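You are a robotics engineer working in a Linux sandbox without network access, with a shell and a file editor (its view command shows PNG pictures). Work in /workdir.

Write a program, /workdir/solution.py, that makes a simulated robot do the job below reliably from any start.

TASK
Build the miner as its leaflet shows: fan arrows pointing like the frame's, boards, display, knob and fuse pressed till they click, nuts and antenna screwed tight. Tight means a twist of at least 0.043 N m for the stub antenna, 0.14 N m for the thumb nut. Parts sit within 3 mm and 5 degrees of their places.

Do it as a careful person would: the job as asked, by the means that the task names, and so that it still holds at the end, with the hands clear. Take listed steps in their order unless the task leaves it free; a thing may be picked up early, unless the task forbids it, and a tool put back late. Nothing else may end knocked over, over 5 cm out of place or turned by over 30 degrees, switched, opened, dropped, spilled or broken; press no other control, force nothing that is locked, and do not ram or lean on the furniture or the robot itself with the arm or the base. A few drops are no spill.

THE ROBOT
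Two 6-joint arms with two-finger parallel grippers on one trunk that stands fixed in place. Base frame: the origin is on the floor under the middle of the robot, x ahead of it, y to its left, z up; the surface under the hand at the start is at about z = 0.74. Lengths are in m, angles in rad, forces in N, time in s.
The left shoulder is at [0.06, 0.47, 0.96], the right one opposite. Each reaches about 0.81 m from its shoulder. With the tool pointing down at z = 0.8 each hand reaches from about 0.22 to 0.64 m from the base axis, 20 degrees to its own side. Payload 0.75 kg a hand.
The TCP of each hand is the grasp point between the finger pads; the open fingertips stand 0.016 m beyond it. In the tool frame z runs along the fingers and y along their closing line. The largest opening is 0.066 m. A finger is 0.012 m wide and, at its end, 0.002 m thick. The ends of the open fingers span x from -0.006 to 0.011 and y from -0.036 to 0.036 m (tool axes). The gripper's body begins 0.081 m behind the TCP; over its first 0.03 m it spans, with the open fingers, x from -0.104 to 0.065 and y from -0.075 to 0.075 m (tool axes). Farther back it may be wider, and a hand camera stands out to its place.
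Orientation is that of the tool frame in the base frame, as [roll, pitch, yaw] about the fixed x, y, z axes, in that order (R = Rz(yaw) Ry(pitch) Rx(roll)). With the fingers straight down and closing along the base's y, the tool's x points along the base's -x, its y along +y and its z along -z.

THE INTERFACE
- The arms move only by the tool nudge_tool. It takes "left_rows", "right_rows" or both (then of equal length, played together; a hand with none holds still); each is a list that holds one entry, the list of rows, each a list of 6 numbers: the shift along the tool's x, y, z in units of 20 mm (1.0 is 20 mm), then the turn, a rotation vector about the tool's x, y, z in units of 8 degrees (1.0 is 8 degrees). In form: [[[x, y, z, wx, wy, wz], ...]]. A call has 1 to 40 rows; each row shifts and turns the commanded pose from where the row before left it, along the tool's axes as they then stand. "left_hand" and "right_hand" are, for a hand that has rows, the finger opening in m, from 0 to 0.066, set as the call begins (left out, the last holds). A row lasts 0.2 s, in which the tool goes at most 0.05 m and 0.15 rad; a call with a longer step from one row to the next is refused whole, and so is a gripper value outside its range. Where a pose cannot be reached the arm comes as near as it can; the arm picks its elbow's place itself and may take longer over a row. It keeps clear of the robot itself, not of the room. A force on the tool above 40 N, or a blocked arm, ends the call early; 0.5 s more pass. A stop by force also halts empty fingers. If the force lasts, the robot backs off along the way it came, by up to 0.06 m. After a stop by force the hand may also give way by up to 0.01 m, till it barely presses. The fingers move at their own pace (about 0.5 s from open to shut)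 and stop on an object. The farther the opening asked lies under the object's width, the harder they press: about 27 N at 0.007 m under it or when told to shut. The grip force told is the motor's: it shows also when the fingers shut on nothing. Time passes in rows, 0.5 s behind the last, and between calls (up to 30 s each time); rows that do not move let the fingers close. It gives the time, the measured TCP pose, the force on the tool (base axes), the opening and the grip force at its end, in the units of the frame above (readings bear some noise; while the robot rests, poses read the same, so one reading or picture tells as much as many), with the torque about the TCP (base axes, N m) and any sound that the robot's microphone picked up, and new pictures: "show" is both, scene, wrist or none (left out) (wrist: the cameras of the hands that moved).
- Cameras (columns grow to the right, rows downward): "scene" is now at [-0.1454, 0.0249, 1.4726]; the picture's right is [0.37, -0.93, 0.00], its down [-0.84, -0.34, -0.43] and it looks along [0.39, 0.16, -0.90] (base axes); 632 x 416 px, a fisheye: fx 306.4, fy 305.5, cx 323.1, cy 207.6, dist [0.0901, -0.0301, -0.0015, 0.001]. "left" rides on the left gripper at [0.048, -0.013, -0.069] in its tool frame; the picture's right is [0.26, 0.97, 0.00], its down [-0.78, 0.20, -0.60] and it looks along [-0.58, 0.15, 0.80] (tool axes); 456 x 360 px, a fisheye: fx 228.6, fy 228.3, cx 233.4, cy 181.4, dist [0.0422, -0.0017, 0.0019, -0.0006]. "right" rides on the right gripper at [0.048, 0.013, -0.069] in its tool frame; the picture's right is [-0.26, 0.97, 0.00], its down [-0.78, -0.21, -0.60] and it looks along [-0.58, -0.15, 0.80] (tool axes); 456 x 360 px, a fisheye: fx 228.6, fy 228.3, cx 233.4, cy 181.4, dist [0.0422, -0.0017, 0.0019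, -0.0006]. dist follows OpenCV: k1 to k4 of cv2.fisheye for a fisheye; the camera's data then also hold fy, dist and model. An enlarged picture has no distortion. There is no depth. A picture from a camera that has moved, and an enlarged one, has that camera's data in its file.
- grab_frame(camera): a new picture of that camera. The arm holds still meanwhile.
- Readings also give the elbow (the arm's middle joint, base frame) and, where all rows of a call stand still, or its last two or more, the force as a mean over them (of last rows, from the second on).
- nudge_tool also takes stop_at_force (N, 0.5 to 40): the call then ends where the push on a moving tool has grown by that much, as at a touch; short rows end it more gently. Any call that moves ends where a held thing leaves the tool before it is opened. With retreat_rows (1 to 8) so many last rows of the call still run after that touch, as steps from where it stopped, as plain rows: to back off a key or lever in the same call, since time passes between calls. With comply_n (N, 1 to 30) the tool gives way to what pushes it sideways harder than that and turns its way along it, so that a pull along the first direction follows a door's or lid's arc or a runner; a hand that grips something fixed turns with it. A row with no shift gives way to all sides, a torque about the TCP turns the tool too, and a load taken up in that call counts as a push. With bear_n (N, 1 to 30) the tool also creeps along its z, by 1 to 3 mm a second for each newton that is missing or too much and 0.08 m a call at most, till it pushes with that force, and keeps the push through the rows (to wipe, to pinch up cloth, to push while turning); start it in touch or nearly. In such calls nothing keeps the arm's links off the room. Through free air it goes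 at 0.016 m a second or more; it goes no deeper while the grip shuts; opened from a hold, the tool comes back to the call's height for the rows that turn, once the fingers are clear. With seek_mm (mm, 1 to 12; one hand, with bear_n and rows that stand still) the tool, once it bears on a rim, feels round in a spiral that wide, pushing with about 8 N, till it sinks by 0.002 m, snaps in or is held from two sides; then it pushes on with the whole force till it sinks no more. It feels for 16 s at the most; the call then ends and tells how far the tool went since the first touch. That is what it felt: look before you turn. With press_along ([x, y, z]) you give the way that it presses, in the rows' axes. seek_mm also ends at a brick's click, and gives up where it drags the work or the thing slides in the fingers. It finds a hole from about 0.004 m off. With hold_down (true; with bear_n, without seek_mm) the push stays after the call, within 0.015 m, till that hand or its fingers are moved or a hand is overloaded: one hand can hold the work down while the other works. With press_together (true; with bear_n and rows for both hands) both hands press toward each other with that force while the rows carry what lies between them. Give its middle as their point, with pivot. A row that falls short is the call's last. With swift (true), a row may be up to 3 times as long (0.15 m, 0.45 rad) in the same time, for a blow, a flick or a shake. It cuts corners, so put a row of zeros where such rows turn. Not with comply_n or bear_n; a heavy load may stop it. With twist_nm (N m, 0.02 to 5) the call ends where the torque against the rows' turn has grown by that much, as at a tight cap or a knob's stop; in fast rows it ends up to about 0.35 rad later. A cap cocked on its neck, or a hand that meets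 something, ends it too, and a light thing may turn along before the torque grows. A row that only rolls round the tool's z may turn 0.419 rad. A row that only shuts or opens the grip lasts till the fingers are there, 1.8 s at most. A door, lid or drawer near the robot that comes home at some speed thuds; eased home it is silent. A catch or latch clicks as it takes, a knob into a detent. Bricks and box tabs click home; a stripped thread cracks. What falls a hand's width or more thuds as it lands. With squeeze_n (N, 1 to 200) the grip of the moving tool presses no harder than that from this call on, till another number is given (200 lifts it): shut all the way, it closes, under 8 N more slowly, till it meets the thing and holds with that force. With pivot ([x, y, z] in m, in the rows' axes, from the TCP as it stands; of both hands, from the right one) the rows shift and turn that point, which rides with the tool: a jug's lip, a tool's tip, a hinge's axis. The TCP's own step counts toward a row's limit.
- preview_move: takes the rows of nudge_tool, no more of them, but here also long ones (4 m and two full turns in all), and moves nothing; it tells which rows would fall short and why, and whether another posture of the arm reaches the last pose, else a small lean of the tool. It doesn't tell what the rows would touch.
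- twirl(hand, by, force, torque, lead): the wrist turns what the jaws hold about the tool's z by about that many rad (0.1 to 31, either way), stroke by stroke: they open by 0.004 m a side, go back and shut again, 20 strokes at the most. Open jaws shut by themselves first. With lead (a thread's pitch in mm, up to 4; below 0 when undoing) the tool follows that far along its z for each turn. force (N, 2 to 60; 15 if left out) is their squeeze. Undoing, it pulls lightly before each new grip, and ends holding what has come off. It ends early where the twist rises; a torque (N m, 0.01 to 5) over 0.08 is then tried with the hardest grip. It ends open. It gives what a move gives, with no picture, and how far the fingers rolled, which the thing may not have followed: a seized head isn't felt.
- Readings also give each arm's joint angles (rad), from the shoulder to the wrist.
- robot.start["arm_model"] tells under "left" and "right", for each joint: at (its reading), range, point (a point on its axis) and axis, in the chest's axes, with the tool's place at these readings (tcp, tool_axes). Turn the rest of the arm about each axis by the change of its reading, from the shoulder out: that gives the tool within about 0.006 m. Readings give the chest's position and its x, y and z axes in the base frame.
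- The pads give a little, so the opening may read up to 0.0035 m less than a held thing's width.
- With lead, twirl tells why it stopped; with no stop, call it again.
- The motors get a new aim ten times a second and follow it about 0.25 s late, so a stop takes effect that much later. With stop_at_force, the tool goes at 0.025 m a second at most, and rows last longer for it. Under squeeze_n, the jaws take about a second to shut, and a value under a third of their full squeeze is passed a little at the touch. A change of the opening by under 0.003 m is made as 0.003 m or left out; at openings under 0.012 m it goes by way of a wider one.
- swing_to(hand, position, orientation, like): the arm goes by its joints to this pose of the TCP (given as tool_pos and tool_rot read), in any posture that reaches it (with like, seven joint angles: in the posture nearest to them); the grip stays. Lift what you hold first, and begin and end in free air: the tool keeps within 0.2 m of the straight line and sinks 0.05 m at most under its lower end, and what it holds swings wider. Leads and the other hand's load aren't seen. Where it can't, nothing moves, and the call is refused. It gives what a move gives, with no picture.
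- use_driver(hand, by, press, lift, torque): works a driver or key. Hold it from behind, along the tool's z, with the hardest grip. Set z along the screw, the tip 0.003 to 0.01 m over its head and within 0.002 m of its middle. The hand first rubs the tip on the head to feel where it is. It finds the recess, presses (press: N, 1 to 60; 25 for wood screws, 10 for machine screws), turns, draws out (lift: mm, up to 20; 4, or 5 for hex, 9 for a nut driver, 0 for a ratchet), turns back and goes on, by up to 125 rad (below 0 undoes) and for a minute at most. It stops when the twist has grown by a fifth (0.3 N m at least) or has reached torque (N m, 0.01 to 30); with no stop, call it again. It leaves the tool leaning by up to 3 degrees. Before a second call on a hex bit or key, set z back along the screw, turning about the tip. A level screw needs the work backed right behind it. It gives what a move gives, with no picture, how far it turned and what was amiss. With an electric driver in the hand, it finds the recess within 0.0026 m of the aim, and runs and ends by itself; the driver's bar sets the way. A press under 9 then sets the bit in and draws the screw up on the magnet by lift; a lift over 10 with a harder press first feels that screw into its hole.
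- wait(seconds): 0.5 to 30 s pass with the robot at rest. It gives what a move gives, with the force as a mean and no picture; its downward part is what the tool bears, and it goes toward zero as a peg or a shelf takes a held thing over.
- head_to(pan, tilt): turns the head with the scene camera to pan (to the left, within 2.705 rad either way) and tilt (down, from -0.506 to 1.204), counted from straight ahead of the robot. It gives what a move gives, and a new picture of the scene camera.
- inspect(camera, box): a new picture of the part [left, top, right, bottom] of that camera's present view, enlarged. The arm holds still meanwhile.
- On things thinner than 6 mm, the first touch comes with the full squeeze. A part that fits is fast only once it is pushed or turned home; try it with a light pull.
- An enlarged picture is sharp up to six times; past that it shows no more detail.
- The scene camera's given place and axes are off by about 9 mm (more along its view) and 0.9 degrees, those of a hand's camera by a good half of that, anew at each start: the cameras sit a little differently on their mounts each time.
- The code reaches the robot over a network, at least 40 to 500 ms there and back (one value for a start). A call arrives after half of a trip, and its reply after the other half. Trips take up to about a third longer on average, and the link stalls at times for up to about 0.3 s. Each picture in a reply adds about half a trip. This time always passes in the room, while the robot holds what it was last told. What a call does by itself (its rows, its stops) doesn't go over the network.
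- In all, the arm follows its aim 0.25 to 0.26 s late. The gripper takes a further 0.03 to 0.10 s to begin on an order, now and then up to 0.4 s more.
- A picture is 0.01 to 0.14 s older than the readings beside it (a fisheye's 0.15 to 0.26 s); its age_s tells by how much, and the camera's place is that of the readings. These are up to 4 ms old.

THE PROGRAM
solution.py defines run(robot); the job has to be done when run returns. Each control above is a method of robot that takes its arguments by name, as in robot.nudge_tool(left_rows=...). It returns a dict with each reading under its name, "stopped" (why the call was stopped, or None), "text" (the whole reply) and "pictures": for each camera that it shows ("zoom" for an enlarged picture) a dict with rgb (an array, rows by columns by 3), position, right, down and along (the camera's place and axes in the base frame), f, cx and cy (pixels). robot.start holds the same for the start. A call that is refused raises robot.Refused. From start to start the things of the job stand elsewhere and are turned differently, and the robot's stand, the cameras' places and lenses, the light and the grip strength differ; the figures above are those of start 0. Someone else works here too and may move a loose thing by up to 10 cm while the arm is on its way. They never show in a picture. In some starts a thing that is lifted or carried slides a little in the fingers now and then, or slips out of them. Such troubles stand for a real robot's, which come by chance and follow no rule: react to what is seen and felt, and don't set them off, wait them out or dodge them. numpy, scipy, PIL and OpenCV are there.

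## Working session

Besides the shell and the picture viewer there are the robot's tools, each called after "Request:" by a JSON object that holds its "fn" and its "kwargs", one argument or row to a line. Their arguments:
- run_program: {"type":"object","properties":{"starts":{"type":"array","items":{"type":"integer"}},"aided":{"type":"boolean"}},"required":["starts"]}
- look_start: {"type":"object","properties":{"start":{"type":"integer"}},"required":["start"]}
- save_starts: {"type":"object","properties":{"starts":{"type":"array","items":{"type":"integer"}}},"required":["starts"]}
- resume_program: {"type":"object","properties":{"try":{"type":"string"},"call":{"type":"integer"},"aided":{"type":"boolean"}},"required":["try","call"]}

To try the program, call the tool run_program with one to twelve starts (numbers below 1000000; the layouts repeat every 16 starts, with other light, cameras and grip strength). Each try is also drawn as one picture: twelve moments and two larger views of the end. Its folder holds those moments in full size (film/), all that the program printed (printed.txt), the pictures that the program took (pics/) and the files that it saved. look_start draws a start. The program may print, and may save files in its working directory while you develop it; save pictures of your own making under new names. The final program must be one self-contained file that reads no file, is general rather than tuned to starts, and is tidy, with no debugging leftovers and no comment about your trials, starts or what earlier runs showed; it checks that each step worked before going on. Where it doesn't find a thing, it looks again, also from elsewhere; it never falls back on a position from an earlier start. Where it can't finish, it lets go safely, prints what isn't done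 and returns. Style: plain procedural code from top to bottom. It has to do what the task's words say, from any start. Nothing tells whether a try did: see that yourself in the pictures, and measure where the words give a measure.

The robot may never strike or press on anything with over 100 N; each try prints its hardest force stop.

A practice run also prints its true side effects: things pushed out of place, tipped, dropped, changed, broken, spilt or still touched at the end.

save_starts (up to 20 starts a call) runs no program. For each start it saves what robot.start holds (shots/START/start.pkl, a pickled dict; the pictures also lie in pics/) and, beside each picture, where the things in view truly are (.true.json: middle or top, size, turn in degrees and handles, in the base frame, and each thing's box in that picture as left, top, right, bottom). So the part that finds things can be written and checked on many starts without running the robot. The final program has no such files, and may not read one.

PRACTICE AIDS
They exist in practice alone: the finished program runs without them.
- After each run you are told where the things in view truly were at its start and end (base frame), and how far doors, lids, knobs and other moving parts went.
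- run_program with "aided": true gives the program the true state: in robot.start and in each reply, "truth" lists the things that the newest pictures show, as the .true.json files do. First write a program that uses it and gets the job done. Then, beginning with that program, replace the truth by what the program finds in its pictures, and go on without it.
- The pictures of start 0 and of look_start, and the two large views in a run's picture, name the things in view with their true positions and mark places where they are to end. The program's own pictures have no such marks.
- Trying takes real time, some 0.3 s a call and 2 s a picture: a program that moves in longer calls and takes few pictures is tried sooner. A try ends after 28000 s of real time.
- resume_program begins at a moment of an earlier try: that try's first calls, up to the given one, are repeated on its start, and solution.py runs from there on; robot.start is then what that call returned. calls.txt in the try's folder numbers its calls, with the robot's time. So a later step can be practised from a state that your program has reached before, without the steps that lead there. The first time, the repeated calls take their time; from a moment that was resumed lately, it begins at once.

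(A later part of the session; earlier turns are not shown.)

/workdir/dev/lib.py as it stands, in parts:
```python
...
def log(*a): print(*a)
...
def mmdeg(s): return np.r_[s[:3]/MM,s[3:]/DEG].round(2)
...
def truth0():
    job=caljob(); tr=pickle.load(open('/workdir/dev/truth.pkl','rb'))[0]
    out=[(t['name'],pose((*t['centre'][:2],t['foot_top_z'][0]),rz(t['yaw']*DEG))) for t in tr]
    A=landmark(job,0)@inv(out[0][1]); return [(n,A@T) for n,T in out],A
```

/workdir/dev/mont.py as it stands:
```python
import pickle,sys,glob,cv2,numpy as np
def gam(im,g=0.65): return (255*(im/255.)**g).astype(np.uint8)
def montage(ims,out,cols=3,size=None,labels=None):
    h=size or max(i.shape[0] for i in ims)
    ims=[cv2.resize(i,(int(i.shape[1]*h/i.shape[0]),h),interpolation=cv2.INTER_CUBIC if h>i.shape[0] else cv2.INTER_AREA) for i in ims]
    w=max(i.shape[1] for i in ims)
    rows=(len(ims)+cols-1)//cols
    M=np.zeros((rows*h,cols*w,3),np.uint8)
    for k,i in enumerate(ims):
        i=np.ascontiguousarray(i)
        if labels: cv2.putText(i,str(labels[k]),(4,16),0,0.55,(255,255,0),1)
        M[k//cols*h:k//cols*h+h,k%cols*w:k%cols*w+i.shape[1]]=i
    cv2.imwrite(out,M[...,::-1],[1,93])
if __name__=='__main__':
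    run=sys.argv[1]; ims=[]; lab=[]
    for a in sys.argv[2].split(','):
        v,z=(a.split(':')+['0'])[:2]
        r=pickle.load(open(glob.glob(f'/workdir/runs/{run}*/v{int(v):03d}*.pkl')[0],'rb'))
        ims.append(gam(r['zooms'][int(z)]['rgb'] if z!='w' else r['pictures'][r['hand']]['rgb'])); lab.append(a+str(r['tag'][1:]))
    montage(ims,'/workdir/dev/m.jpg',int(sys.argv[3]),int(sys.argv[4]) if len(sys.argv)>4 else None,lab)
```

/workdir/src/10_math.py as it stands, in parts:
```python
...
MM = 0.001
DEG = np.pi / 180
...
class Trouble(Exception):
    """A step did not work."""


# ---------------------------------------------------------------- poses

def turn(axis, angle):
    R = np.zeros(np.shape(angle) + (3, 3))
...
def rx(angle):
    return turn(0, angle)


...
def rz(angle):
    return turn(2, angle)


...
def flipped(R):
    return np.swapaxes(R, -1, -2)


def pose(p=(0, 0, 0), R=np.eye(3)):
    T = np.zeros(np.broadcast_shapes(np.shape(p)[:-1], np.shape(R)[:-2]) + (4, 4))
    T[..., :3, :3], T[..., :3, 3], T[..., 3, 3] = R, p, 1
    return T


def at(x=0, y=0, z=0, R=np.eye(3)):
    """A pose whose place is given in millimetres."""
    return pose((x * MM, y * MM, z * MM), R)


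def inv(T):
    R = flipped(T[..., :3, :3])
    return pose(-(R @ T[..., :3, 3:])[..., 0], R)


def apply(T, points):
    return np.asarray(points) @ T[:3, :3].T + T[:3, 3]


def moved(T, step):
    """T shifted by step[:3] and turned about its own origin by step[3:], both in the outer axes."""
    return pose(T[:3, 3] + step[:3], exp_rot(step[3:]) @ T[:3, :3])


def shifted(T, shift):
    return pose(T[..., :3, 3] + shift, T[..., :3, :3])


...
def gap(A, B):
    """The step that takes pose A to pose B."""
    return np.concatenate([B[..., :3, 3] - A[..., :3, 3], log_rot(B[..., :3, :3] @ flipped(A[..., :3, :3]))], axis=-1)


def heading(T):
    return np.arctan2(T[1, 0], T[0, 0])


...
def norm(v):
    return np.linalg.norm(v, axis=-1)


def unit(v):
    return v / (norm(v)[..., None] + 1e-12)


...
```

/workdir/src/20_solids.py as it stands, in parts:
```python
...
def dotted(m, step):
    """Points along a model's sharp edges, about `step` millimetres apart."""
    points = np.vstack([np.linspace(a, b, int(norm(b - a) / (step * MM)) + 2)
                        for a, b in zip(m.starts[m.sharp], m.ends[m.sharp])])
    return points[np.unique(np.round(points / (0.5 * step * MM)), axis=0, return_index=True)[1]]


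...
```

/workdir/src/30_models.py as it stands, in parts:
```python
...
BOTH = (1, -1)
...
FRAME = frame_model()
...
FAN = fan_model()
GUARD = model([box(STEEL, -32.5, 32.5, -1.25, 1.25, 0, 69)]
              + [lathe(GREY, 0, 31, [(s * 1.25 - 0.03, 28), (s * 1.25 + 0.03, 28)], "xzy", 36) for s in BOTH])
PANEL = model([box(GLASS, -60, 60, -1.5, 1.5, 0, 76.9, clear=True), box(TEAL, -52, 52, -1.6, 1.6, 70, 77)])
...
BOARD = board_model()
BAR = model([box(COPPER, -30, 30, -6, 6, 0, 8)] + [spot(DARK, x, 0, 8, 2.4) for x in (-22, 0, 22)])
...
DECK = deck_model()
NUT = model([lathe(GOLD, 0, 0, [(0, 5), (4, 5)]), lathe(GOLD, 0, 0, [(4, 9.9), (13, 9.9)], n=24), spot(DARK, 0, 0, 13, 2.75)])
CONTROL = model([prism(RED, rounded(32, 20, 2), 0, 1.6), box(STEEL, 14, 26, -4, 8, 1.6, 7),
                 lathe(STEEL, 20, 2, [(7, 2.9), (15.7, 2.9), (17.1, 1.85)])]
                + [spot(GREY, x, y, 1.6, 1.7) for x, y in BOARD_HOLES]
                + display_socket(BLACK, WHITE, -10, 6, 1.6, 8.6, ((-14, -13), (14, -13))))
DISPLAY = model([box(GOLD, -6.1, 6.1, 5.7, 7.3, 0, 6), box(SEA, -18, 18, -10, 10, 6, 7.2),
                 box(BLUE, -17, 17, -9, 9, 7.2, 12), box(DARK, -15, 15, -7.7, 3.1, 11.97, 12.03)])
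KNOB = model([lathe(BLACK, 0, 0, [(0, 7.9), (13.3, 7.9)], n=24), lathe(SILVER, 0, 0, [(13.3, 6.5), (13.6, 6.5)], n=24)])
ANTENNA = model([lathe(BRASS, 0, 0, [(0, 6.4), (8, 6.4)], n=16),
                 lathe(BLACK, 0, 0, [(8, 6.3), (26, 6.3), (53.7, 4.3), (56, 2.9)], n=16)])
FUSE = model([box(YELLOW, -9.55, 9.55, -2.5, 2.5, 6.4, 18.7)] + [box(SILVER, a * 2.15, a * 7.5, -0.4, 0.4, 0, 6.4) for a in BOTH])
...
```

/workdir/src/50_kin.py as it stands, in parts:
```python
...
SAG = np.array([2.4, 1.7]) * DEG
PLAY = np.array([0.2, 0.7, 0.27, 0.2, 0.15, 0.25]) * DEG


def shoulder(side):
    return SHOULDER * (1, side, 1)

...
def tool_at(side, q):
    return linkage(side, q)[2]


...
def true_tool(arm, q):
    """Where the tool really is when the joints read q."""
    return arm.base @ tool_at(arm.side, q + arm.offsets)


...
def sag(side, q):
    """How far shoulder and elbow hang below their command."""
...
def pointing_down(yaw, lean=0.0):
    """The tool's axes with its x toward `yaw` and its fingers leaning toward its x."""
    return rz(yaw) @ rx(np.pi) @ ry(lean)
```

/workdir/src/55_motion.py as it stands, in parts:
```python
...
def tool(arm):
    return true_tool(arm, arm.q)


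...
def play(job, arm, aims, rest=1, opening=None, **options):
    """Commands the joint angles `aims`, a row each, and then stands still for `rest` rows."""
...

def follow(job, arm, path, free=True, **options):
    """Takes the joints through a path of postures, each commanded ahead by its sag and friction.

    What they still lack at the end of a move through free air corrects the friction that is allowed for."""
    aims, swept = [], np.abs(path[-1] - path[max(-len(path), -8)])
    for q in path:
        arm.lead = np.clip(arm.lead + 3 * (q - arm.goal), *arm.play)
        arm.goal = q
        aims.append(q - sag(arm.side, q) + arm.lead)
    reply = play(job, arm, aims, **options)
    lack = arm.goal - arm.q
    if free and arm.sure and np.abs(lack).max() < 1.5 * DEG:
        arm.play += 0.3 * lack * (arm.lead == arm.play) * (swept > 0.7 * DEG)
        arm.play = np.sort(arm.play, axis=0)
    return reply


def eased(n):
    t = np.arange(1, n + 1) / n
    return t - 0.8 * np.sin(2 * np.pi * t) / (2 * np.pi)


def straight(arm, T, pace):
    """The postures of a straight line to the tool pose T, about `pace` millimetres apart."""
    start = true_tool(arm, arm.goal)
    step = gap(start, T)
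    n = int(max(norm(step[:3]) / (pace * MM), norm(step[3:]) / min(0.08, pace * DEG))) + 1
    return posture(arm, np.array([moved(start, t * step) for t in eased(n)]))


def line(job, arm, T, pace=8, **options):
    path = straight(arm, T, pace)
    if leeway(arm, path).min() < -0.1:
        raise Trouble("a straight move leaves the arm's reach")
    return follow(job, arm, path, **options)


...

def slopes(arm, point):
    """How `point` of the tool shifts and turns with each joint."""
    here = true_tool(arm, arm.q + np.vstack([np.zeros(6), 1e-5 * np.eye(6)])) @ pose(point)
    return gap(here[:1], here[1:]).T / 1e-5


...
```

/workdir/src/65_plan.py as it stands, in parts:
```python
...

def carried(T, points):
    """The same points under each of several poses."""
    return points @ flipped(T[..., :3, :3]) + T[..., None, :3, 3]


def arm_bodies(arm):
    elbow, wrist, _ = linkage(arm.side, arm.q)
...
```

```bash
cd /workdir; cat dev/hooks.py dev/t_cal.py dev/t_fan.py dev/t_ins.py dev/sh.py; cat dev/lib.py
```

```text
# ======== development aids (not part of the final program)
import pickle, time, os, sys
np.set_printoptions(precision=2, suppress=True, linewidth=220)
LOG = open('log.txt', 'w', buffering=1); T_REAL = time.time(); NPIC = [0]
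def log(*a): print(f'[{time.time()-T_REAL:4.0f}]', *a, file=LOG)
def mmdeg(s): return np.r_[s[:3] / MM, s[3:] / DEG].round(2)
def called(job, control, arguments, reply):
    job.calls = getattr(job, 'calls', 0) + 1; job.reply = reply
    extra = [l for l in reply['text'].split('\n') if l and not l.startswith(('clock', 'left_', 'right_', 'chest', 'head', 'left joints', 'right joints'))]
    if (reply['stopped'] or extra) and control not in ('inspect', 'head_to'): log('  call', job.calls, control, reply['stopped'], ' | '.join(extra)[:400])
def checkpoint(job, name):
    d = {k: v for k, v in vars(job).items() if k not in ('robot', 'reply')}
    pickle.dump(d, open(f'cp_{name}.pkl', 'wb')); log('checkpoint', name, 'call', job.calls)
def restore(robot, path):
    job = Record(**pickle.load(open(path, 'rb'))); job.robot = robot; take_readings(job, robot.start); return job
def gam(im, g=0.65): return (255 * (im / 255.) ** g).astype(np.uint8)
def overlay(shot, items, k=2, others=()):
    im = cv2.resize(gam(shot.rgb), None, fx=k, fy=k, interpolation=cv2.INTER_CUBIC)
    for n, (m, T) in enumerate(items):
        e = edge_samples(m, T, shot, [x for j, x in enumerate(items) if j != n] + list(others), 700)
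        for u, v in (e.uv + 0.5) * k - 0.5: cv2.circle(im, (int(round(u * 16)), int(round(v * 16))), 9, [(255, 0, 255), (0, 255, 255), (255, 0, 0), (0, 80, 255)][n % 4], -1, cv2.LINE_AA, 4)
    return im
def show(name, shot, items=(), others=()):
    if shot is None: return
    NPIC[0] += 1; cv2.imwrite(f'o{NPIC[0]:03d}_{name}.jpg', overlay(shot, items, 1.5, others)[..., ::-1])
def keep(name, shot, **kw):
    if shot is None: return
    NPIC[0] += 1
    pickle.dump(dict(picture=dict(rgb=shot.rgb, f=shot.f, cx=shot.centre[0], cy=shot.centre[1]), T=shot.T, eye=shot.eye.name, **kw), open(f's{NPIC[0]:03d}_{name}.pkl', 'wb'))
TRACE=[]
def trace(job, arm, *a):
    TRACE.append((arm.name, arm.q.copy(), arm.aim.copy(), *a))
def dump_trace(): pickle.dump(TRACE, open('trace.pkl','wb'))
def true_things(job, layout=0):
    tr=pickle.load(open('/workdir/dev/truth.pkl','rb'))[layout]
    out=[(t['name'],pose((*t['centre'][:2],t['foot_top_z'][0]),rz(t['yaw']*DEG))) for t in tr]
    A=landmark(job,0)@inv(out[0][1])
    return [(n,A@T) for n,T in out]
def watch(job,arm,target,azim,elev=35,rng=(0.2,0.26,0.32)):
    q,p=viewpoints(job,arm,target,rng); d=unit(p-target); want=np.array([np.cos(azim*DEG)*np.cos(elev*DEG),np.sin(azim*DEG)*np.cos(elev*DEG),np.sin(elev*DEG)])
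    q=q[np.argsort(-d@want+norm(p-target)*0.5)]; travel(job,arm,q[first_free(job,arm,q)],pace=1.5,rest=2)
def true_things(job):
    out=[]
    for t in pickle.load(open('/workdir/dev/truth.pkl','rb'))[LAYOUT]:
        out.append((t['name'],pose((*t['centre'][:2],t['foot_top_z'][0]),rz(t['yaw']*DEG))))
    return out
def run(robot):
    job=new_job(robot)
    job.frame=new_thing('frame',FRAME,true_things(job)[0][1]); job.things.append(job.frame)
    job.scenery=[(model([box(WHITE,630,800,-150,330,740,1050)]),pose()),(model([box(WHITE,170,520,180,360,740,825)]),pose())]
    job.mark=add_landmark(job,job.frame.T)
    sight_frame(job,job.head,25)
    for arm in job.arms: sight_fingers(job,arm)
    calibrate(job); job.frame.T=landmark(job,job.mark)
    for arm in job.arms: learn_arm(job,arm,9)
    log(calibrate(job))
    x=job.calibration
    for k in range(2): log(mmdeg(x[12*k:12*k+6]),x[12*k+6:12*k+12]/DEG,mmdeg(x[24+6*k:30+6*k]))
    log(mmdeg(x[36:42]),x[42:44]/MM,x[44]/DEG)
    checkpoint(job,'cal')
def run(robot):
    job=restore(robot,'/workdir/runs/020_start0/cp_cal.pkl'); L,R=job.arms
    for a in job.arms: a.play=np.array([-PLAY,PLAY])
    tt=true_things(job); fan=new_thing('fan',FAN,tt[2][1]); job.things.append(fan)
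    watch(job,L,fan.T[:3,3]+.03*UP,180,60,(0.16,0.2))
    s=shoot(job,L.eye,apply(fan.T,FAN.outline)); f=fit(FAN,fan.T,spread((5,5,.2),(.1,.1,4)),[s],8,veils=hands(job)); log('fan',mmdeg(gap(fan.T,f.T)),f.score); show('fan',s,[(FAN,f.T)]); fan.T=f.T
    G=at(0,0,60,pointing_down(np.pi/2))@at(-4,0,0)   # tool in fan frame
    T=fan.T@G; log(posture(L,T))
    set_fingers(job,L,40,1); travel(job,L,posture(L,raised(T,35)),pace=1.5); line(job,L,T); steer(job,L,T,across=1); log('at',mmdeg(miss(L,T,(0,0,0))))
    set_fingers(job,L,0,5); log('opening',L.opening,L.squeeze)
    L.held=fan; fan.state='held'; L.grip=inv(tool(L))@fan.T
    line(job,L,raised(T,40))
    F=job.frame.T; place=F@at(-66.55,0,14); H=raised(place,70+12)@inv(L.grip); log(posture(L,H),leeway(L,posture(L,H)))
    travel(job,L,posture(L,raised(H,10)),pace=1.2); line(job,L,H)
    watch(job,R,(F@at(-66,0,90))[:3,3],-90)
    P=tool(L)@L.grip
    S=[shoot(job,e,np.vstack([apply(P,FAN.outline),apply(F@at(-66,0,50),FAN.outline[::2])])) for e in job.eyes]
    for s in S:
        f=fit(FAN,P,spread(3,3),[s],5,others=[(FRAME,F)],veils=hands(job)); g=fit(FRAME,F,spread(1,.3),[s],2,veils=hands(job)+[(FAN,P)])
        log(s.eye.name,'fan',mmdeg(gap(P,f.T)),f.score,f.count,'frame',mmdeg(gap(F,g.T)),g.score,g.count); show('held',s,[(FAN,f.T),(FRAME,g.T)]+hands(job)[:1]); keep('fan',s,P=P)
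    checkpoint(job,'hover')
def rel(arm,place): return mmdeg(gap(pose(),inv(place)@tool(arm)@arm.grip))
def look(job,arm,tag):
    P=tool(arm)@arm.grip; F=job.frame.T
    S=[shoot(job,e,np.vstack([apply(P,FAN.outline),apply(F@at(-66,0,50),FAN.outline[::2])])) for e in job.eyes]
    f=fit(FAN,P,spread(3,3),S,4,others=[(FRAME,F)],veils=hands(job)); g=fit(FRAME,F,spread((2,2,.2),(.1,.1,1)),S,3,veils=hands(job)+[(FAN,P)])
    log(tag,'fan',mmdeg(gap(P,f.T)),round(f.score,2),'frame',mmdeg(gap(F,g.T)),round(g.score,2),'rel',mmdeg(gap(pose(),inv(g.T@at(-66.55,0,14))@f.T)))
    for s in S[1:]: show(tag,s,[(FAN,f.T),(FRAME,g.T)])
    arm.grip=inv(tool(arm))@f.T; job.frame.T=g.T
def run(robot):
    job=restore(robot,'/workdir/runs/026_start0/cp_hover.pkl'); L,R=job.arms; rng=np.random.default_rng(0)
    look(job,L,'hover')
    for k in range(24):
        place=job.frame.T@at(-66.55,0,14); entry=place@at(0,0,70); point=L.grip[:3,3]
        off=at(*rng.uniform(-1.5,1.5,2)*(k>=12))
        H=raised(entry@off,3)@inv(L.grip)
        line(job,L,raised(H,10),5,rest=0); line(job,L,H,4); c=job.calls
        if k%2: steer(job,L,H,point,across=0.8,tries=3)
        a=rel(L,entry); line(job,L,raised(entry@off,-3)@inv(L.grip),3,free=False,rest=1)
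        log(k,job.calls-c,a[:3],'->',rel(L,entry),L.force)
        if k%6==5: line(job,L,raised(H,3),5,free=False); look(job,L,'again')
    place=job.frame.T@at(-66.55,0,14); entry=place@at(0,0,70)
    for k in range(6):
        H=raised(entry,3)@inv(L.grip); line(job,L,raised(H,10),5,rest=0); line(job,L,H,4); steer(job,L,H,point,across=0.8,tries=3)
        line(job,L,raised(entry,-4)@inv(L.grip),3,free=False,rest=1)
        if rel(L,entry)[2]<-2: break
    for d in (55,35,15,0,-3):
        line(job,L,raised(place,d)@inv(L.grip),6,free=False,rest=1); log(d,rel(L,place),L.force)
    set_fingers(job,L,28); line(job,L,raised(tool(L),45)); 
    S=[shoot(job,e,apply(place,FAN.outline)) for e in job.eyes]; F=job.frame.T
    g=fit(FRAME,F,spread((2,2,.2),(.1,.1,1)),S,3,veils=hands(job)+[(FAN,place)]); place=g.T@at(-66.55,0,14)
    f=fit(FAN,place,spread(3,3),S,4,others=[(FRAME,g.T)],veils=hands(job)); log('end',mmdeg(gap(F,g.T)),mmdeg(gap(place,f.T)),f.score)
    for s in S: show('end',s,[(FAN,f.T),(FRAME,g.T)])
import sys,glob,cv2
sys.path.insert(0,'/workdir/dev')
from mont import montage
run=sorted(glob.glob(f'/workdir/runs/{sys.argv[1]}*'))[-1] if not sys.argv[1].startswith('/') else sys.argv[1]
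fs=[f for p in sys.argv[2].split(',') for f in sorted(glob.glob(f'{run}/{p}*.jpg')+glob.glob(f'{run}/{p}*.png'))]
montage([cv2.imread(f)[...,::-1] for f in fs],'/workdir/dev/m.jpg',int(sys.argv[3]),int(sys.argv[4]),[f.split('/')[-1][:-4] for f in fs])
import glob,pickle,sys,time
sys.path.insert(0,'/workdir/dev')
for f in sorted(glob.glob('/workdir/src/*.py')): exec(compile(open(f).read(),f,'exec'))
def log(*a): print(*a)
def show(*a,**k): pass
def trace(*a): pass
exec(open('/workdir/dev/pmodels.py').read())
from mont import gam,montage
np.set_printoptions(precision=3,suppress=True,linewidth=200)
def loadv(run): return [pickle.load(open(f,'rb')) for f in sorted(glob.glob(f'/workdir/runs/{run}*/v*.pkl'))]
def mmdeg(s): return np.r_[s[:3]/MM,s[3:]/DEG].round(2)
def overlay(shot,items,k=2,others=(),crop=False):
    im=cv2.resize(gam(shot.rgb),None,fx=k,fy=k,interpolation=cv2.INTER_CUBIC); allp=[]
    for n,(m,T) in enumerate(items):
        e=edge_samples(m,T,shot,[x for j,x in enumerate(items) if j!=n]+list(others),1500)
        for u,v in (e.uv+0.5)*k-0.5: cv2.circle(im,(int(round(u*16)),int(round(v*16))),9,[(255,0,255),(0,255,255),(255,0,0),(0,80,255)][n%4],-1,cv2.LINE_AA,4)
        allp.append(e.uv*k)
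    if crop:
        a=np.vstack(allp)
        if len(a):
            c=(a.min(0)+a.max(0))/2; w=min((a.max(0)-a.min(0)).max()/2+25,im.shape[0]/2); c=np.clip(c,w,np.array(im.shape[1::-1])-w)
            im=im[int(c[1]-w):int(c[1]+w),int(c[0]-w):int(c[0]+w)]
    return im
def ba(fn,par,groups,fixed=(),its=((8,3),(5,1.5),(4,1),(3,.7),(3,.6)),psig=1.0,verbose=True):
    """groups: list of Record(shots,T,prior,cov[,others]); refines par in place and each T"""
    names=[k for k in par if k not in fixed]; p0=np.array([par[k] for k in names],float); n=len(names)
    for reach,width in its:
        data=[]; cache={}
        def built(ex):
            if ex not in cache:
                m=model(fn(Record(**par),*ex)); D=[]
                for k in names:
                    q=dict(par); q[k]+=0.01; m2=model(fn(Record(**q),*ex)); D.append(((m2.starts-m.starts)/0.01,(m2.ends-m.ends)/0.01))
                cache[ex]=m,np.array([d[0] for d in D]),np.array([d[1] for d in D])
            return cache[ex]
        for g in groups:
            for s in g.shots:
                m,DS,DE=built(getattr(s,'extra',()))
                e=edge_samples(m,g.T,s,getattr(g,'others',()),2500)
                if len(e.uv)<10: continue
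                i,o,st=edge_candidates(e,s,reach); J=edge_slopes(e,g.T,s)
                dp=(DS[:,e.edge]*(1-e.t)[:,None]+DE[:,e.edge]*e.t[:,None])@g.T[:3,:3].T
                data.append((g,np.c_[np.einsum('kni,ni->nk',dp,J[:,:3]),J],i,o,st,e.trust))
        x=np.zeros(n+6*len(groups)); cur=np.array([par[k] for k in names]); gi={id(g):j for j,g in enumerate(groups)}
        for w in np.geomspace(width*1.5,width,4):
            H=np.zeros((len(x),len(x))); b=np.zeros(len(x)); H[:n,:n]+=np.eye(n)/psig**2; b[:n]-=(cur-p0)/psig**2
            for j,g in enumerate(groups):
                sl=slice(n+6*j,n+6*j+6); F=np.linalg.inv(g.cov); H[sl,sl]+=F; b[sl]-=F@gap(g.prior,g.T)
            for g,J,i,o,st,tr in data:
                ix=np.r_[:n,n+6*gi[id(g)]+np.arange(6)]; mt=st**2*np.exp(-.5*((o-(J@x[ix])[i])/w)**2); wt=mt/(np.bincount(i,mt,len(J))[i]+.15)
                H[np.ix_(ix,ix)]+=J.T@(J*(tr*np.bincount(i,wt,len(J)))[:,None])/(3*w)**2; b[ix]+=J.T@(tr*np.bincount(i,wt*o,len(J)))/(3*w)**2
            x=np.linalg.solve(H,b)
        for k,d in zip(names,x): par[k]=float(par[k]+d)
        for j,g in enumerate(groups): g.T=moved(g.T,x[n+6*j:n+6*j+6])
    sd=np.sqrt(np.diag(np.linalg.inv(H)))[:n]
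    if verbose: print(', '.join(f'{k}={par[k]:.2f}'+('?' if s>0.15 else '') for k,s in zip(names,sd)))
    return m
def rect(shot,To,plane,val,ur,vr,res,grid=5,g=0.65):
    u=np.arange(ur[0],ur[1],res); v=np.arange(vr[1],vr[0],-res); U,V=np.meshgrid(u,v); W=np.full(U.shape,val)
    Pt={'z':(U,V,W),'y':(U,W,V),'x':(W,U,V)}[plane]; Pt=np.stack(Pt,-1).reshape(-1,3)/1000
    uv=pixels(shot,apply(To,Pt)).reshape(*U.shape,2).astype(np.float32)
    im=gam(cv2.remap(shot.rgb,uv[...,0],uv[...,1],cv2.INTER_CUBIC),g); ov=im.copy()
    for a in np.arange(np.ceil(ur[0]/grid)*grid,ur[1],grid):
        c=int(round((a-ur[0])/res)); cv2.line(ov,(c,0),(c,9999),(0,255,255),1); cv2.putText(im,f'{a:g}',(c+1,im.shape[0]-4),0,0.4,(255,0,0),1)
    for a in np.arange(np.ceil(vr[0]/grid)*grid,vr[1],grid):
        c=int(round((vr[1]-a)/res)); cv2.line(ov,(0,c),(9999,c),(0,255,255),1); cv2.putText(im,f'{a:g}',(1,c-2),0,0.4,(255,0,0),1)
    return cv2.addWeighted(im,0.78,ov,0.22,0)
def prof(shot,To,a,b,thr=0.012):
    """edges along the segment a->b (mm, object frame), averaged sideways"""
    a=np.array(a,float);b=np.array(b,float); L=norm(b-a); t=np.arange(0,L,0.02); d=(b-a)/L
    uv=pixels(shot,apply(To,(a+t[:,None]*d)*MM)); n=unit(uv[-1]-uv[0])[::-1]*(1,-1)
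    p=np.mean([cv2.remap(shot.tones,(uv+k*n).astype(np.float32)[None],None,cv2.INTER_CUBIC)[0] for k in range(-3,4)],0)
    px=norm(uv[-1]-uv[0])/len(t); from scipy.ndimage import gaussian_filter1d as gf
    g=gf(p,0.3/px,axis=0,order=1)/px; s=norm(g); k=np.argmax(abs(d))
    return ' '.join(f'{(a+t[i]*d)[k]:.2f}({g[i,0]*100:+.0f})' for i in range(1,len(t)-1) if s[i]>s[i-1] and s[i]>=s[i+1] and s[i]>thr)
def views_of(run):
    V=loadv(run); T0,T,X=pickle.load(open(f'/workdir/dev/sfm{run}.pkl','rb'))
    return [[make_shot(z,T[k]) for z in V[k]['zooms']] for k in range(len(V))]
def groups(m,To,S,ks,slack=12,cov=None,show=True):
    G=[]
    for k in ks:
        f=fit(m,To,spread(6,4) if cov is None else cov,S[k][:1],slack); G.append(Record(shots=S[k],T=f.T,prior=f.T,cov=spread(4,3),k=k,score=f.score))
        if show: print(k,mmdeg(gap(To,f.T)),round(f.score,2),f.count)
    return G
def savepar(n,par): pickle.dump(par,open(f'/workdir/dev/par_{n}.pkl','wb'))
def getpar(n):
    import os
    f=f'/workdir/dev/par_{n}.pkl'
    return {**P[n],**pickle.load(open(f,'rb'))} if os.path.exists(f) else dict(P[n])
def M(n,*a): return model(globals()[n](Record(**getpar(n)),*a))
def finger_veils(run):
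    V=loadv(run); T0,T,X=pickle.load(open(f'/workdir/dev/sfm{run}.pkl','rb')); import base0 as B; fm=M('fingers',66)
    off={'left':at(10.7,-1.9,-2.6),'right':at(-.7,1.6,5.8)}
    return [(fm,T[k]@inv(T0[k])@B.pose(v,v['hand'])@off[v['hand']]) for k,v in enumerate(V)]

def caljob(path='/workdir/runs/020_start0/cp_cal.pkl'): return Record(**pickle.load(open(path,'rb')))
def views_of(run):
    job=caljob(); out=[]
    for v in loadv(run):
        arm=job.arms[v['hand']=='right']; q=joints_for(arm.side,read_pose(v,arm.name)); S=[]
        for z in v['zooms']:
            s=make_shot(z,eye_pose(arm.eye,q,inv(tool_at(arm.side,q))@camera_pose(z))); s.veil=(hand_model(arm.side,66),true_tool(arm,q)); S.append(s)
        out.append(S)
    return out
def truth0():
    job=caljob(); tr=pickle.load(open('/workdir/dev/truth.pkl','rb'))[0]
    out=[(t['name'],pose((*t['centre'][:2],t['foot_top_z'][0]),rz(t['yaw']*DEG))) for t in tr]
    A=landmark(job,0)@inv(out[0][1]); return [(n,A@T) for n,T in out],A
```

View /workdir/dev/top0.png

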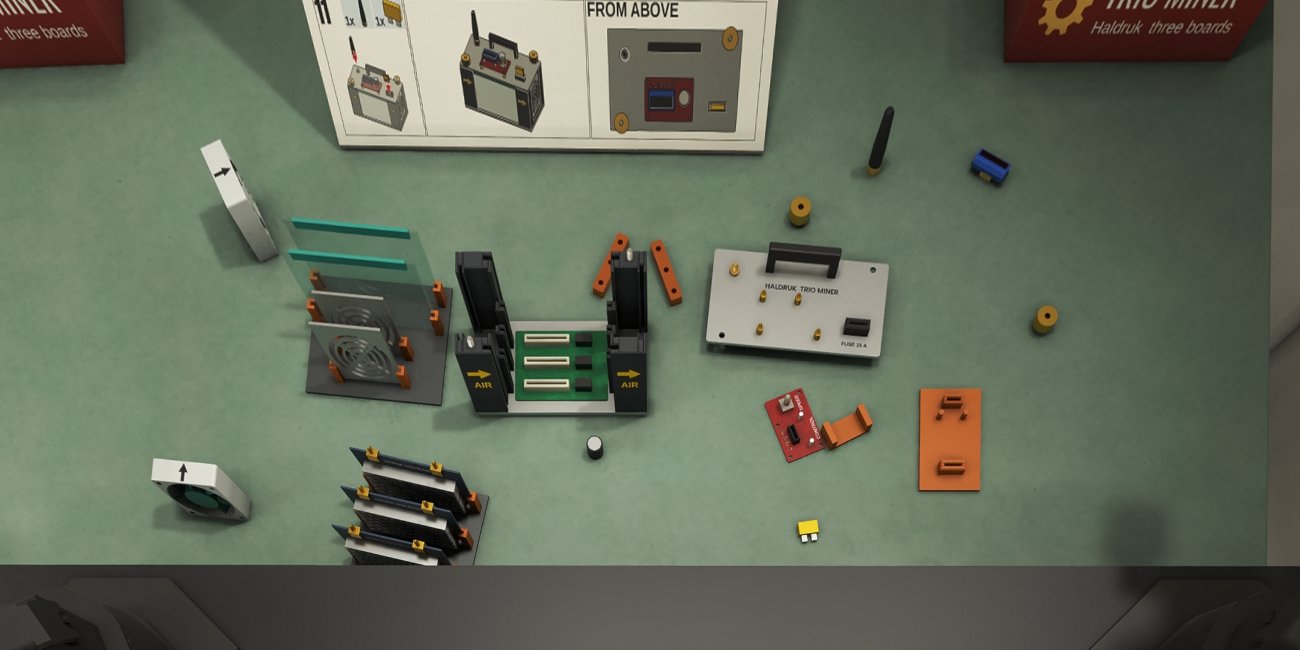

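```bash
cd /workdir; ls dev runs; python3 -c "
import pickle
tr=pickle.load(open('dev/truth.pkl','rb'))
for k in range(16):
    print(k,' | '.join('%s %.0f %.0f %.0f'%(t['name'][:14],t['centre'][0]*1000,t['centre'][1]*1000,t['yaw']) for t in tr[k]))
" | cut -c1-520 | head -5
```

```text
dev:
Tdc.pkl
Tsmall.pkl
an1.py
an2.py
an3.py
base0.py
cal011.pkl
cal1.py
cal2.py
calset.py
errmodel.py
fing1.py
fing2.py
fing3.py
fit_board.py
fit_frame.py
gauge008.pkl
hooks.py
lib.py
m.jpg
m2.jpg
mont.py
par_antenna.pkl
par_board.pkl
par_ctrl.pkl
par_deck.pkl
par_display.pkl
par_fingers.pkl
par_frame.pkl
par_frame2.pkl
par_fuse.pkl
par_guard.pkl
par_holder.pkl
par_knob.pkl
par_nut.pkl
par_panel.pkl
par_rack1.pkl
par_rack2.pkl
pmodels.py
r1.py
rect.py
sag.py
sfm.py
sfm008.pkl
sfm009.log
sfm009.pkl
sh.py
survey.py
t_cal.py
t_fan.py
t_ins.py
t_steer.py
top0.png
top1.png
top10.png
top11.png
top12.png
top13.png
top14.png
top15.png
top2.png
top3.png
top4.png
top5.png
top6.png
top7.png
top8.png
top9.png
tops0.jpg
tops1.jpg
tops2.jpg
tops3.jpg
truth.pkl

runs:
002_start1
003_start0
004_start0
005_start0
006_start0
006_start1
006_start2
006_start3
006_start4
006_start5
006_start6
006_start7
007_start10
007_start11
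007_start12
007_start13
007_start14
007_start15
007_start8
007_start9
008_start0
009_start0
010_start0
011_start0
012_start0
013_start0
014_start0
015_start0
016_start0
017_start0
018_start0
019_start0
020_start0
021_start0
022_start0
023_start0
024_start0
025_start0
026_start0
027_start0
028_start0
029_start0
030_start0
031_start0
032_start0
0 miner frame 415 100 -90 | case fan 554 406 -65 | case fan 279 442 -6 | fan guard 402 287 -96 | fan guard 430 285 -96 | copper bus bar 508 -3 111 | copper bus bar 516 52 -116 | side panel 457 282 -96 | side panel 485 279 -96 | top deck 470 -131 -95 | hash board 213 251 -103 | hash board 248 243 -103 | hash board 283 235 -103 | thumb nut 458 -375 -81 | thumb nut 565 -134 134 | control board 360 -132 22
1 miner frame 464 -45 -47 | case fan 278 193 158 | case fan 326 386 111 | fan guard 443 180 -101 | fan guard 471 175 -101 | copper bus bar 456 -370 20 | copper bus bar 290 -539 178 | side panel 498 170 -101 | side panel 526 165 -101 | top deck 274 -244 -59 | hash board 239 76 -117 | hash board 271 60 -117 | hash board 303 44 -117 | thumb nut 527 -167 77 | control board 601 -346 -150 | display module 684 -410 -44 | thumb nut 462 -469 -149
2 miner frame 406 -43 -93 | case fan 476 355 -148 | case fan 592 243 85 | fan guard 377 180 -77 | fan guard 404 187 -77 | copper bus bar 293 -101 2 | copper bus bar 305 -517 -58 | side panel 432 193 -77 | side panel 459 199 -77 | top deck 536 -345 19 | hash board 223 143 -77 | hash board 258 151 -77 | hash board 293 159 -77 | thumb nut 387 -235 87 | thumb nut 494 3 -164 | control board 362 -254 -178
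3 miner frame 426 94 28 | case fan 433 546 -71 | case fan 563 433 -16 | fan guard 434 285 -79 | fan guard 462 290 -79 | copper bus bar 422 -416 43 | copper bus bar 567 -178 -53 | side panel 489 295 -79 | side panel 517 301 -79 | top deck 372 -371 -168 | hash board 202 307 -96 | hash board 238 303 -96 | hash board 274 299 -96 | thumb nut 492 -23 -169 | control board 437 -131 -67 | display module 630 -198 19
4 miner frame 545 97 -88 | case fan 404 469 -7 | case fan 563 462 -144 | fan guard 504 294 -101 | fan guard 532 289 -101 | copper bus bar 447 128 145 | copper bus bar 370 -43 14 | side panel 559 283 -101 | side panel 587 278 -101 | top deck 536 -123 44 | hash board 296 268 -112 | hash board 329 254 -112 | hash board 363 241 -112 | thumb nut 627 -337 89 | thumb nut 309 109 22 | control board 458 -272 72
```

```bash
cd /workdir; python3 - <<'E'
import sys; sys.path.insert(0,'dev')
from lib import *
for f in ('Tsmall','Tdc'):
    d=pickle.load(open(f'dev/{f}.pkl','rb'))
    print(type(d))
    for k,T in (d.items() if isinstance(d,dict) else enumerate(d)): print(k,(T[:3,3]*1000).round(1),Rotation.from_matrix(T[:3,:3]).as_euler('xyz',degrees=True).round(1))
s=pickle.load(open(glob.glob('runs/026_start0/s*.pkl')[0],'rb')); print(s['picture']['rgb'].shape,s['picture']['f'])
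tt,A=truth0(); print(mmdeg(gap(pose(),A)))
tr=pickle.load(open('dev/truth.pkl','rb'))
print(tr[0][0]); 
for k in range(16): print(k,[ (t['name'][:7],round(t['foot_top_z'][0],4),round(t['foot_top_z'][1],4)) for t in tr[k] if t['name'][:4] in('top ','cont','disp','mine')])
E
cat start0/pics/000_scene.json | head -30; ls shots | head -30
```

```text
<class 'dict'>
fuse [ 239.3 -148.6  737.9] [89.4 -1.1 96.8]
nut [ 456.5 -377.2  740.1] [-0.  0. -0.]
knob [336.4  64.5 740.6] [ 0. -0.  0.]
antenna [ 611.6 -210.9  740. ] [0. 0. 0.]
display [ 606.4 -323.5  737.9] [21.3  0.1 59.5]
holder [ 338.4 -286.9  740.6] [-0.1  0.  89.4]
<class 'tuple'>
0 [ 470.8 -133.9  752.7] [  0.    0.  -95.9]
1 [ 360.9 -133.8  740.4] [-0.2  0.1 21.8]
(456, 456, 3) 786.4
[ 1.63  1.05  0.    0.    0.   -0.54]
{'name': 'miner frame', 'centre': [0.415, 0.1, 0.786], 'size': [0.17, 0.09, 0.092], 'yaw': -90.0, 'tilt': 0, 'foot_top_z': [0.74, 0.832]}
0 [('miner f', 0.74, 0.832), ('top dec', 0.752, 0.78), ('control', 0.74, 0.757)]
1 [('miner f', 0.74, 0.832), ('top dec', 0.74, 0.78), ('control', 0.74, 0.757), ('display', 0.735, 0.753)]
2 [('miner f', 0.74, 0.832), ('top dec', 0.74, 0.782), ('control', 0.74, 0.774)]
3 [('miner f', 0.74, 0.832), ('top dec', 0.74, 0.785), ('control', 0.74, 0.76), ('display', 0.735, 0.753)]
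4 [('miner f', 0.74, 0.832), ('top dec', 0.752, 0.78), ('control', 0.74, 0.761)]
5 [('miner f', 0.74, 0.832), ('top dec', 0.74, 0.786), ('control', 0.74, 0.776)]
6 [('miner f', 0.74, 0.832), ('top dec', 0.752, 0.78), ('control', 0.74, 0.757), ('display', 0.735, 0.753)]
7 [('miner f', 0.74, 0.832), ('top dec', 0.752, 0.78), ('control', 0.74, 0.757)]
8 [('miner f', 0.74, 0.832), ('top dec', 0.74, 0.781), ('control', 0.74, 0.757)]
9 [('miner f', 0.74, 0.832), ('top dec', 0.747, 0.781), ('control', 0.74, 0.757)]
10 [('miner f', 0.74, 0.832), ('top dec', 0.74, 0.781), ('control', 0.74, 0.757), ('display', 0.735, 0.753)]
11 [('miner f', 0.74, 0.832), ('top dec', 0.74, 0.768), ('control', 0.74, 0.775)]
12 [('miner f', 0.74, 0.832), ('top dec', 0.74, 0.776), ('control', 0.743, 0.76), ('display', 0.735, 0.753)]
13 [('miner f', 0.74, 0.832), ('top dec', 0.74, 0.768), ('control', 0.74, 0.762)]
14 [('miner f', 0.74, 0.832), ('top dec', 0.74, 0.768), ('control', 0.74, 0.757), ('display', 0.735, 0.753)]
15 [('miner f', 0.74, 0.832), ('top dec', 0.752, 0.78), ('control', 0.74, 0.757)]
{"position": [-0.1454, 0.0249, 1.4726], "right": [0.3748, -0.9271, 0.0], "down": [-0.839, -0.3391, -0.4255], "along": [0.3945, 0.1595, -0.9049], "f": 306.4, "cx": 323.1, "cy": 207.6, "fy": 305.5, "dist": [0.0901, -0.0301, -0.0015, 0.001], "model": "fisheye", "age_s": 0.239}0
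1
10
11
12
13
14
15
2
3
4
5
6
7
8
9
```

```bash
cd /workdir; python3 - <<'E'
import re
s=open('src/55_motion.py').read()
s=s[:s.index('def slopes(arm, point):')]
s=s.replace('''def follow(job, arm, path, free=True, **options):
    """Takes the joints through a path of postures, each commanded ahead by its sag and friction.

    What they still lack at the end of a move through free air corrects the friction that is allowed for."""
''','''def follow(job, arm, path, free=True, calm=False, **options):
    """Takes the joints through a path of postures, each commanded ahead by its sag and friction.

    What they still lack at the end of a move through free air corrects the friction that is allowed for.
    With `calm` the command falls back at the end, so that the arm does not creep on while pictures are taken."""
''')
s=s.replace('''    reply = play(job, arm, aims, **options)
    lack = arm.goal - arm.q
''','''    if calm:
        aims += [aims[-1]] * 3 + [aims[-1] - 0.8 * arm.lead]
    reply = play(job, arm, aims, **options)
    lack = arm.goal - arm.q
''')
s=s.replace('''        arm.play = np.sort(arm.play, axis=0)
    return reply
''','''        arm.play = np.sort(arm.play, axis=0)
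    if calm:
        arm.lead = 0.2 * arm.lead
    if arm.held and (arm.opening < 0.5 * arm.held.kind.width - 3 or "left the" in (reply["stopped"] or "")):
        raise Slip("the %s has slipped from the %s hand" % (arm.held.kind.name, arm.name))
    return reply
''')
s=s.replace('''def straight(arm, T, pace):
    """The postures of a straight line to the tool pose T, about `pace` millimetres apart."""
    start = true_tool(arm, arm.goal)
    step = gap(start, T)
''','''def straight(arm, start, T, pace):
    """The postures of a straight line between two tool poses, about `pace` millimetres apart."""
    step = gap(start, T)
''')
s=s.replace('''def line(job, arm, T, pace=8, **options):
    path = straight(arm, T, pace)
''','''def line(job, arm, *stations, pace=8, **options):
    """Goes in straight lines through some tool poses."""
    path = np.vstack([straight(arm, A, B, pace) for A, B in zip((true_tool(arm, arm.goal), *stations), stations)])
''')
s+='''def arrive(job, arm, T, back, points, across, along=1.5, tries=5):
    """Comes to the tool pose T from `back` of it, again and again, till the readings put `points` where they belong.

    Single moves scatter, and small corrections scatter as much, so each try learns the part that repeats."""
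    way = unit(back)
    for k in range(tries):
        aim = moved(T, arm.bias)
        line(job, arm, shifted(aim, back), aim, pace=4, free=False)
        error = (apply(T, points) - apply(tool(arm), points)) / MM
        deep = error @ way
        aside = norm(error - deep[:, None] * way).max()
        log('    arrive', k, error.mean(0), round(aside, 2), mmdeg(gap(tool(arm), T))[3:], arm.force)  #D
        if aside < across * (1 + 0.15 * k) and abs(deep.mean()) < along:
            return True
        arm.bias = np.clip(arm.bias + (0.8 if k == 0 else 0.5) * gap(tool(arm), T), -MOST_BIAS, MOST_BIAS)
    return False


def bear(job, arm, q, force, **options):
    """Commands the posture q and as much beyond it as the joints give way when the tool pushes with `force`."""
    reached = tool_at(arm.side, q + np.vstack([np.zeros(6), 1e-5 * np.eye(6)]))
    tips = carried(reached, FINGERTIPS[None, :3, 3])[:, 0]
    torque = (tips[1:] - tips[0]) @ force / 1e-5
    aim = q - sag(arm.side, q) + torque / STIFFNESS + np.clip(torque / STIFFNESS, *arm.play)
    return play(job, arm, arm.aim + eased(3)[:, None] * (aim - arm.aim), **options)

'''
open('src/55_motion.py','w').write(s)
s=open('src/50_kin.py').read()
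s=s.replace('''PLAY = np.array([0.2, 0.7, 0.27, 0.2, 0.15, 0.25]) * DEG
''','''PLAY = np.array([0.2, 0.7, 0.27, 0.2, 0.15, 0.25]) * DEG
STIFFNESS = np.array([43, 265, 227, 10, 37, 10])
MOST_BIAS = np.r_[4 * MM, 4 * MM, 9 * MM, [1.5 * DEG] * 3]
FINGERTIPS = at(4, 0, 14.8)
''')
open('src/50_kin.py','w').write(s)
s=open('src/10_math.py').read()
s=s.replace('''    """A step did not work."""
''','''    """A step did not work."""


class Slip(Trouble):
    """A part has left the hand that held it."""
''')
s=s.replace('''def heading(T):''','''def carried(T, points):
    """The same points under each of several poses."""
    return points @ flipped(T[..., :3, :3]) + T[..., None, :3, 3]


def heading(T):''')
open('src/10_math.py','w').write(s)
s=open('src/65_plan.py').read()
s=s.replace('''def carried(T, points):
    """The same points under each of several poses."""
    return points @ flipped(T[..., :3, :3]) + T[..., None, :3, 3]


''','')
open('src/65_plan.py','w').write(s)
E
cat > src/52_kinds.py <<'E'
# ---------------------------------------------------------------- how each part is held and where it belongs

def grasps(x, y, z, closings, leans, ahead=0.0):
    """Tool poses with the fingertips over (x, y) of a part and their lowest corner at its height z."""
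    return np.array([at(x, y, z + 5 * abs(np.sin(lean * DEG)), pointing_down(yaw * DEG, lean * DEG))
                     @ at(ahead) @ inv(FINGERTIPS) for yaw in closings for lean in leans])


def kind(name, m, width, holds, turns=1, base=None, seats=(), depth=0, pins=((0, 0, 0),), lift=30, rests=(pose(),),
         push=0, twist=0):
    """A sort of part.

    It is `width` millimetres wide where it is held and looks the same after each of `turns` even turns. It goes to
    the `seats` on its `base`, where its `pins` enter `depth` millimetres higher up; there it needs a push or a twist."""
    return Record(name=name, model=m, dots=dotted(m, 6), width=width, grasps=holds, base=base, seats=seats, depth=depth,
                  turns=at(R=rz(np.arange(turns) * 2 * np.pi / turns)), pins=np.array(pins) * MM, lift=lift, rests=rests,
                  push=push, twist=twist)


LEANS = (0, -10, 10, -20, 20, -30, 30, -40, 40)
FUSE_FLAT = at(0, 12.5, 2.5, rx(90 * DEG))
DISPLAY_AT_REST = at(0, 0, -2.1, rx(21.3 * DEG))
KINDS = {k.name: k for k in (
    kind("frame", FRAME, 7.6, grasps(0, 0, 9, (0, 180), LEANS[:5]), lift=25),
    kind("fan", FAN, 20, grasps(0, 0, 45, (90, -90), LEANS), 1, "frame", [at(a * 66.55, 0, 14) for a in BOTH], 70,
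         ((0, -30, 0), (0, 30, 0))),
    kind("fan guard", GUARD, 2.5, grasps(0, 0, 59, (0,), LEANS[:7]), 2, "frame",
         [at(a * 80.7, 0, 14, rz(90 * DEG)) for a in BOTH], 70, ((-32, 0, 0), (32, 0, 0)), lift=35, rests=()),
    kind("hash board", BOARD, 1.7, grasps(-5, 0, 51, (0, 180), LEANS[:5]), 1, "frame", [at(0, y, 8) for y in (0, 22, -22)], 39,
         ((-51, 0, 7), (51, 0, 7)), lift=35, rests=(), push=34),
    kind("bus bar", BAR, 12, grasps(0, 0, 1.5, (0,), LEANS), 2, "frame", [at(a * 30, 0, 72.3, rz(90 * DEG)) for a in BOTH], 7.7,
         ((-22, 0, 0), (22, 0, 0))),
    kind("side panel", PANEL, 3.2, grasps(0, 0, 63, (0,), LEANS), 2, "frame", [at(0, a * 39.5, 6.2) for a in BOTH], 77.8,
         ((-60, 0, 0), (60, 0, 0)), lift=35, rests=()),
    kind("deck", DECK, 7.6, grasps(0, 30, 14, (0, 180), LEANS), 1, "frame", [at(0, 0, 84)], 8.4, ((-70, -38, 0), (70, 38, 0))),
    kind("thumb nut", NUT, 19.8, grasps(0, 0, 3, (0,), LEANS[:7], 2.5), 18, "frame", [at(a * 70, a * 38, 86) for a in BOTH], 6.4,
         twist=0.14),
    kind("control board", CONTROL, 6, grasps(-10, 6, 2.6, (0, 180), LEANS[:7]), 1, "deck", [at(-6, -16, 8)], 4.5,
         ((-28, 16, 0), (28, -16, 0)), push=30),
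    kind("display", DISPLAY, 36, grasps(0, 3, 4.5, (90, -90), LEANS), 1, "control board", [at(-10, -0.5, 2.6)], 6,
         ((-6, 6.5, 0), (6, 6.5, 0)), rests=(DISPLAY_AT_REST,), push=30),
    kind("knob", KNOB, 15.8, grasps(0, 0, 3, (0,), LEANS[:7], 1), 18, "control board", [at(20, 2, 8)], 9.1, push=30),
    kind("antenna", ANTENNA, 12.6, grasps(0, 0, 11, (0,), LEANS[:7], 2.5), 18, "deck", [at(-64, 24, 5)], 5.3, twist=0.043),
    kind("fuse", FUSE, 19.1, np.r_[grasps(0, 0, 9, (90,), LEANS[:5]),
                                   inv(FUSE_FLAT) @ grasps(0, 1, 0.7, (90, -90), (0, -20, 20, -36, 36, -44, 44)),
                                   ], 2, "deck", [at(59, -22, 5.5)], 6.5, ((-7, 0, 0), (7, 0, 0)), rests=(FUSE_FLAT,), push=30))}


E
python3 - <<'E'
import sys; sys.path.insert(0,'/workdir/dev')
from lib import *
for g in KINDS['fuse'].grasps: print((g@FINGERTIPS)[:3,3]/MM, g[:3,2])
E
```

```text
[0. 0. 9.] [ 0. -0. -1.]
[0.    0.    9.868] [ 0.    -0.174 -0.985]
[0.    0.    9.868] [ 0.     0.174 -0.985]
[ 0.    0.   10.71] [ 0.    -0.342 -0.94 ]
[ 0.    0.   10.71] [ 0.     0.342 -0.94 ]
[ 0.  -1.8 11.5] [ 0. -1. -0.]
[ 0.   -0.09 11.5 ] [ 0.    -0.94   0.342]
[ 0.   -0.09 11.5 ] [ 0.    -0.94  -0.342]
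[ 0.     1.139 11.5  ] [ 0.    -0.809  0.588]
[ 0.     1.139 11.5  ] [ 0.    -0.809 -0.588]
[ 0.     1.673 11.5  ] [ 0.    -0.719  0.695]
[ 0.     1.673 11.5  ] [ 0.    -0.719 -0.695]
[ 0.  -1.8 11.5] [-0. -1. -0.]
[ 0.   -0.09 11.5 ] [-0.    -0.94  -0.342]
[ 0.   -0.09 11.5 ] [-0.    -0.94   0.342]
[ 0.     1.139 11.5  ] [-0.    -0.809 -0.588]
[ 0.     1.139 11.5  ] [-0.    -0.809  0.588]
[ 0.     1.673 11.5  ] [-0.    -0.719 -0.695]
[ 0.     1.673 11.5  ] [-0.    -0.719  0.695]
```

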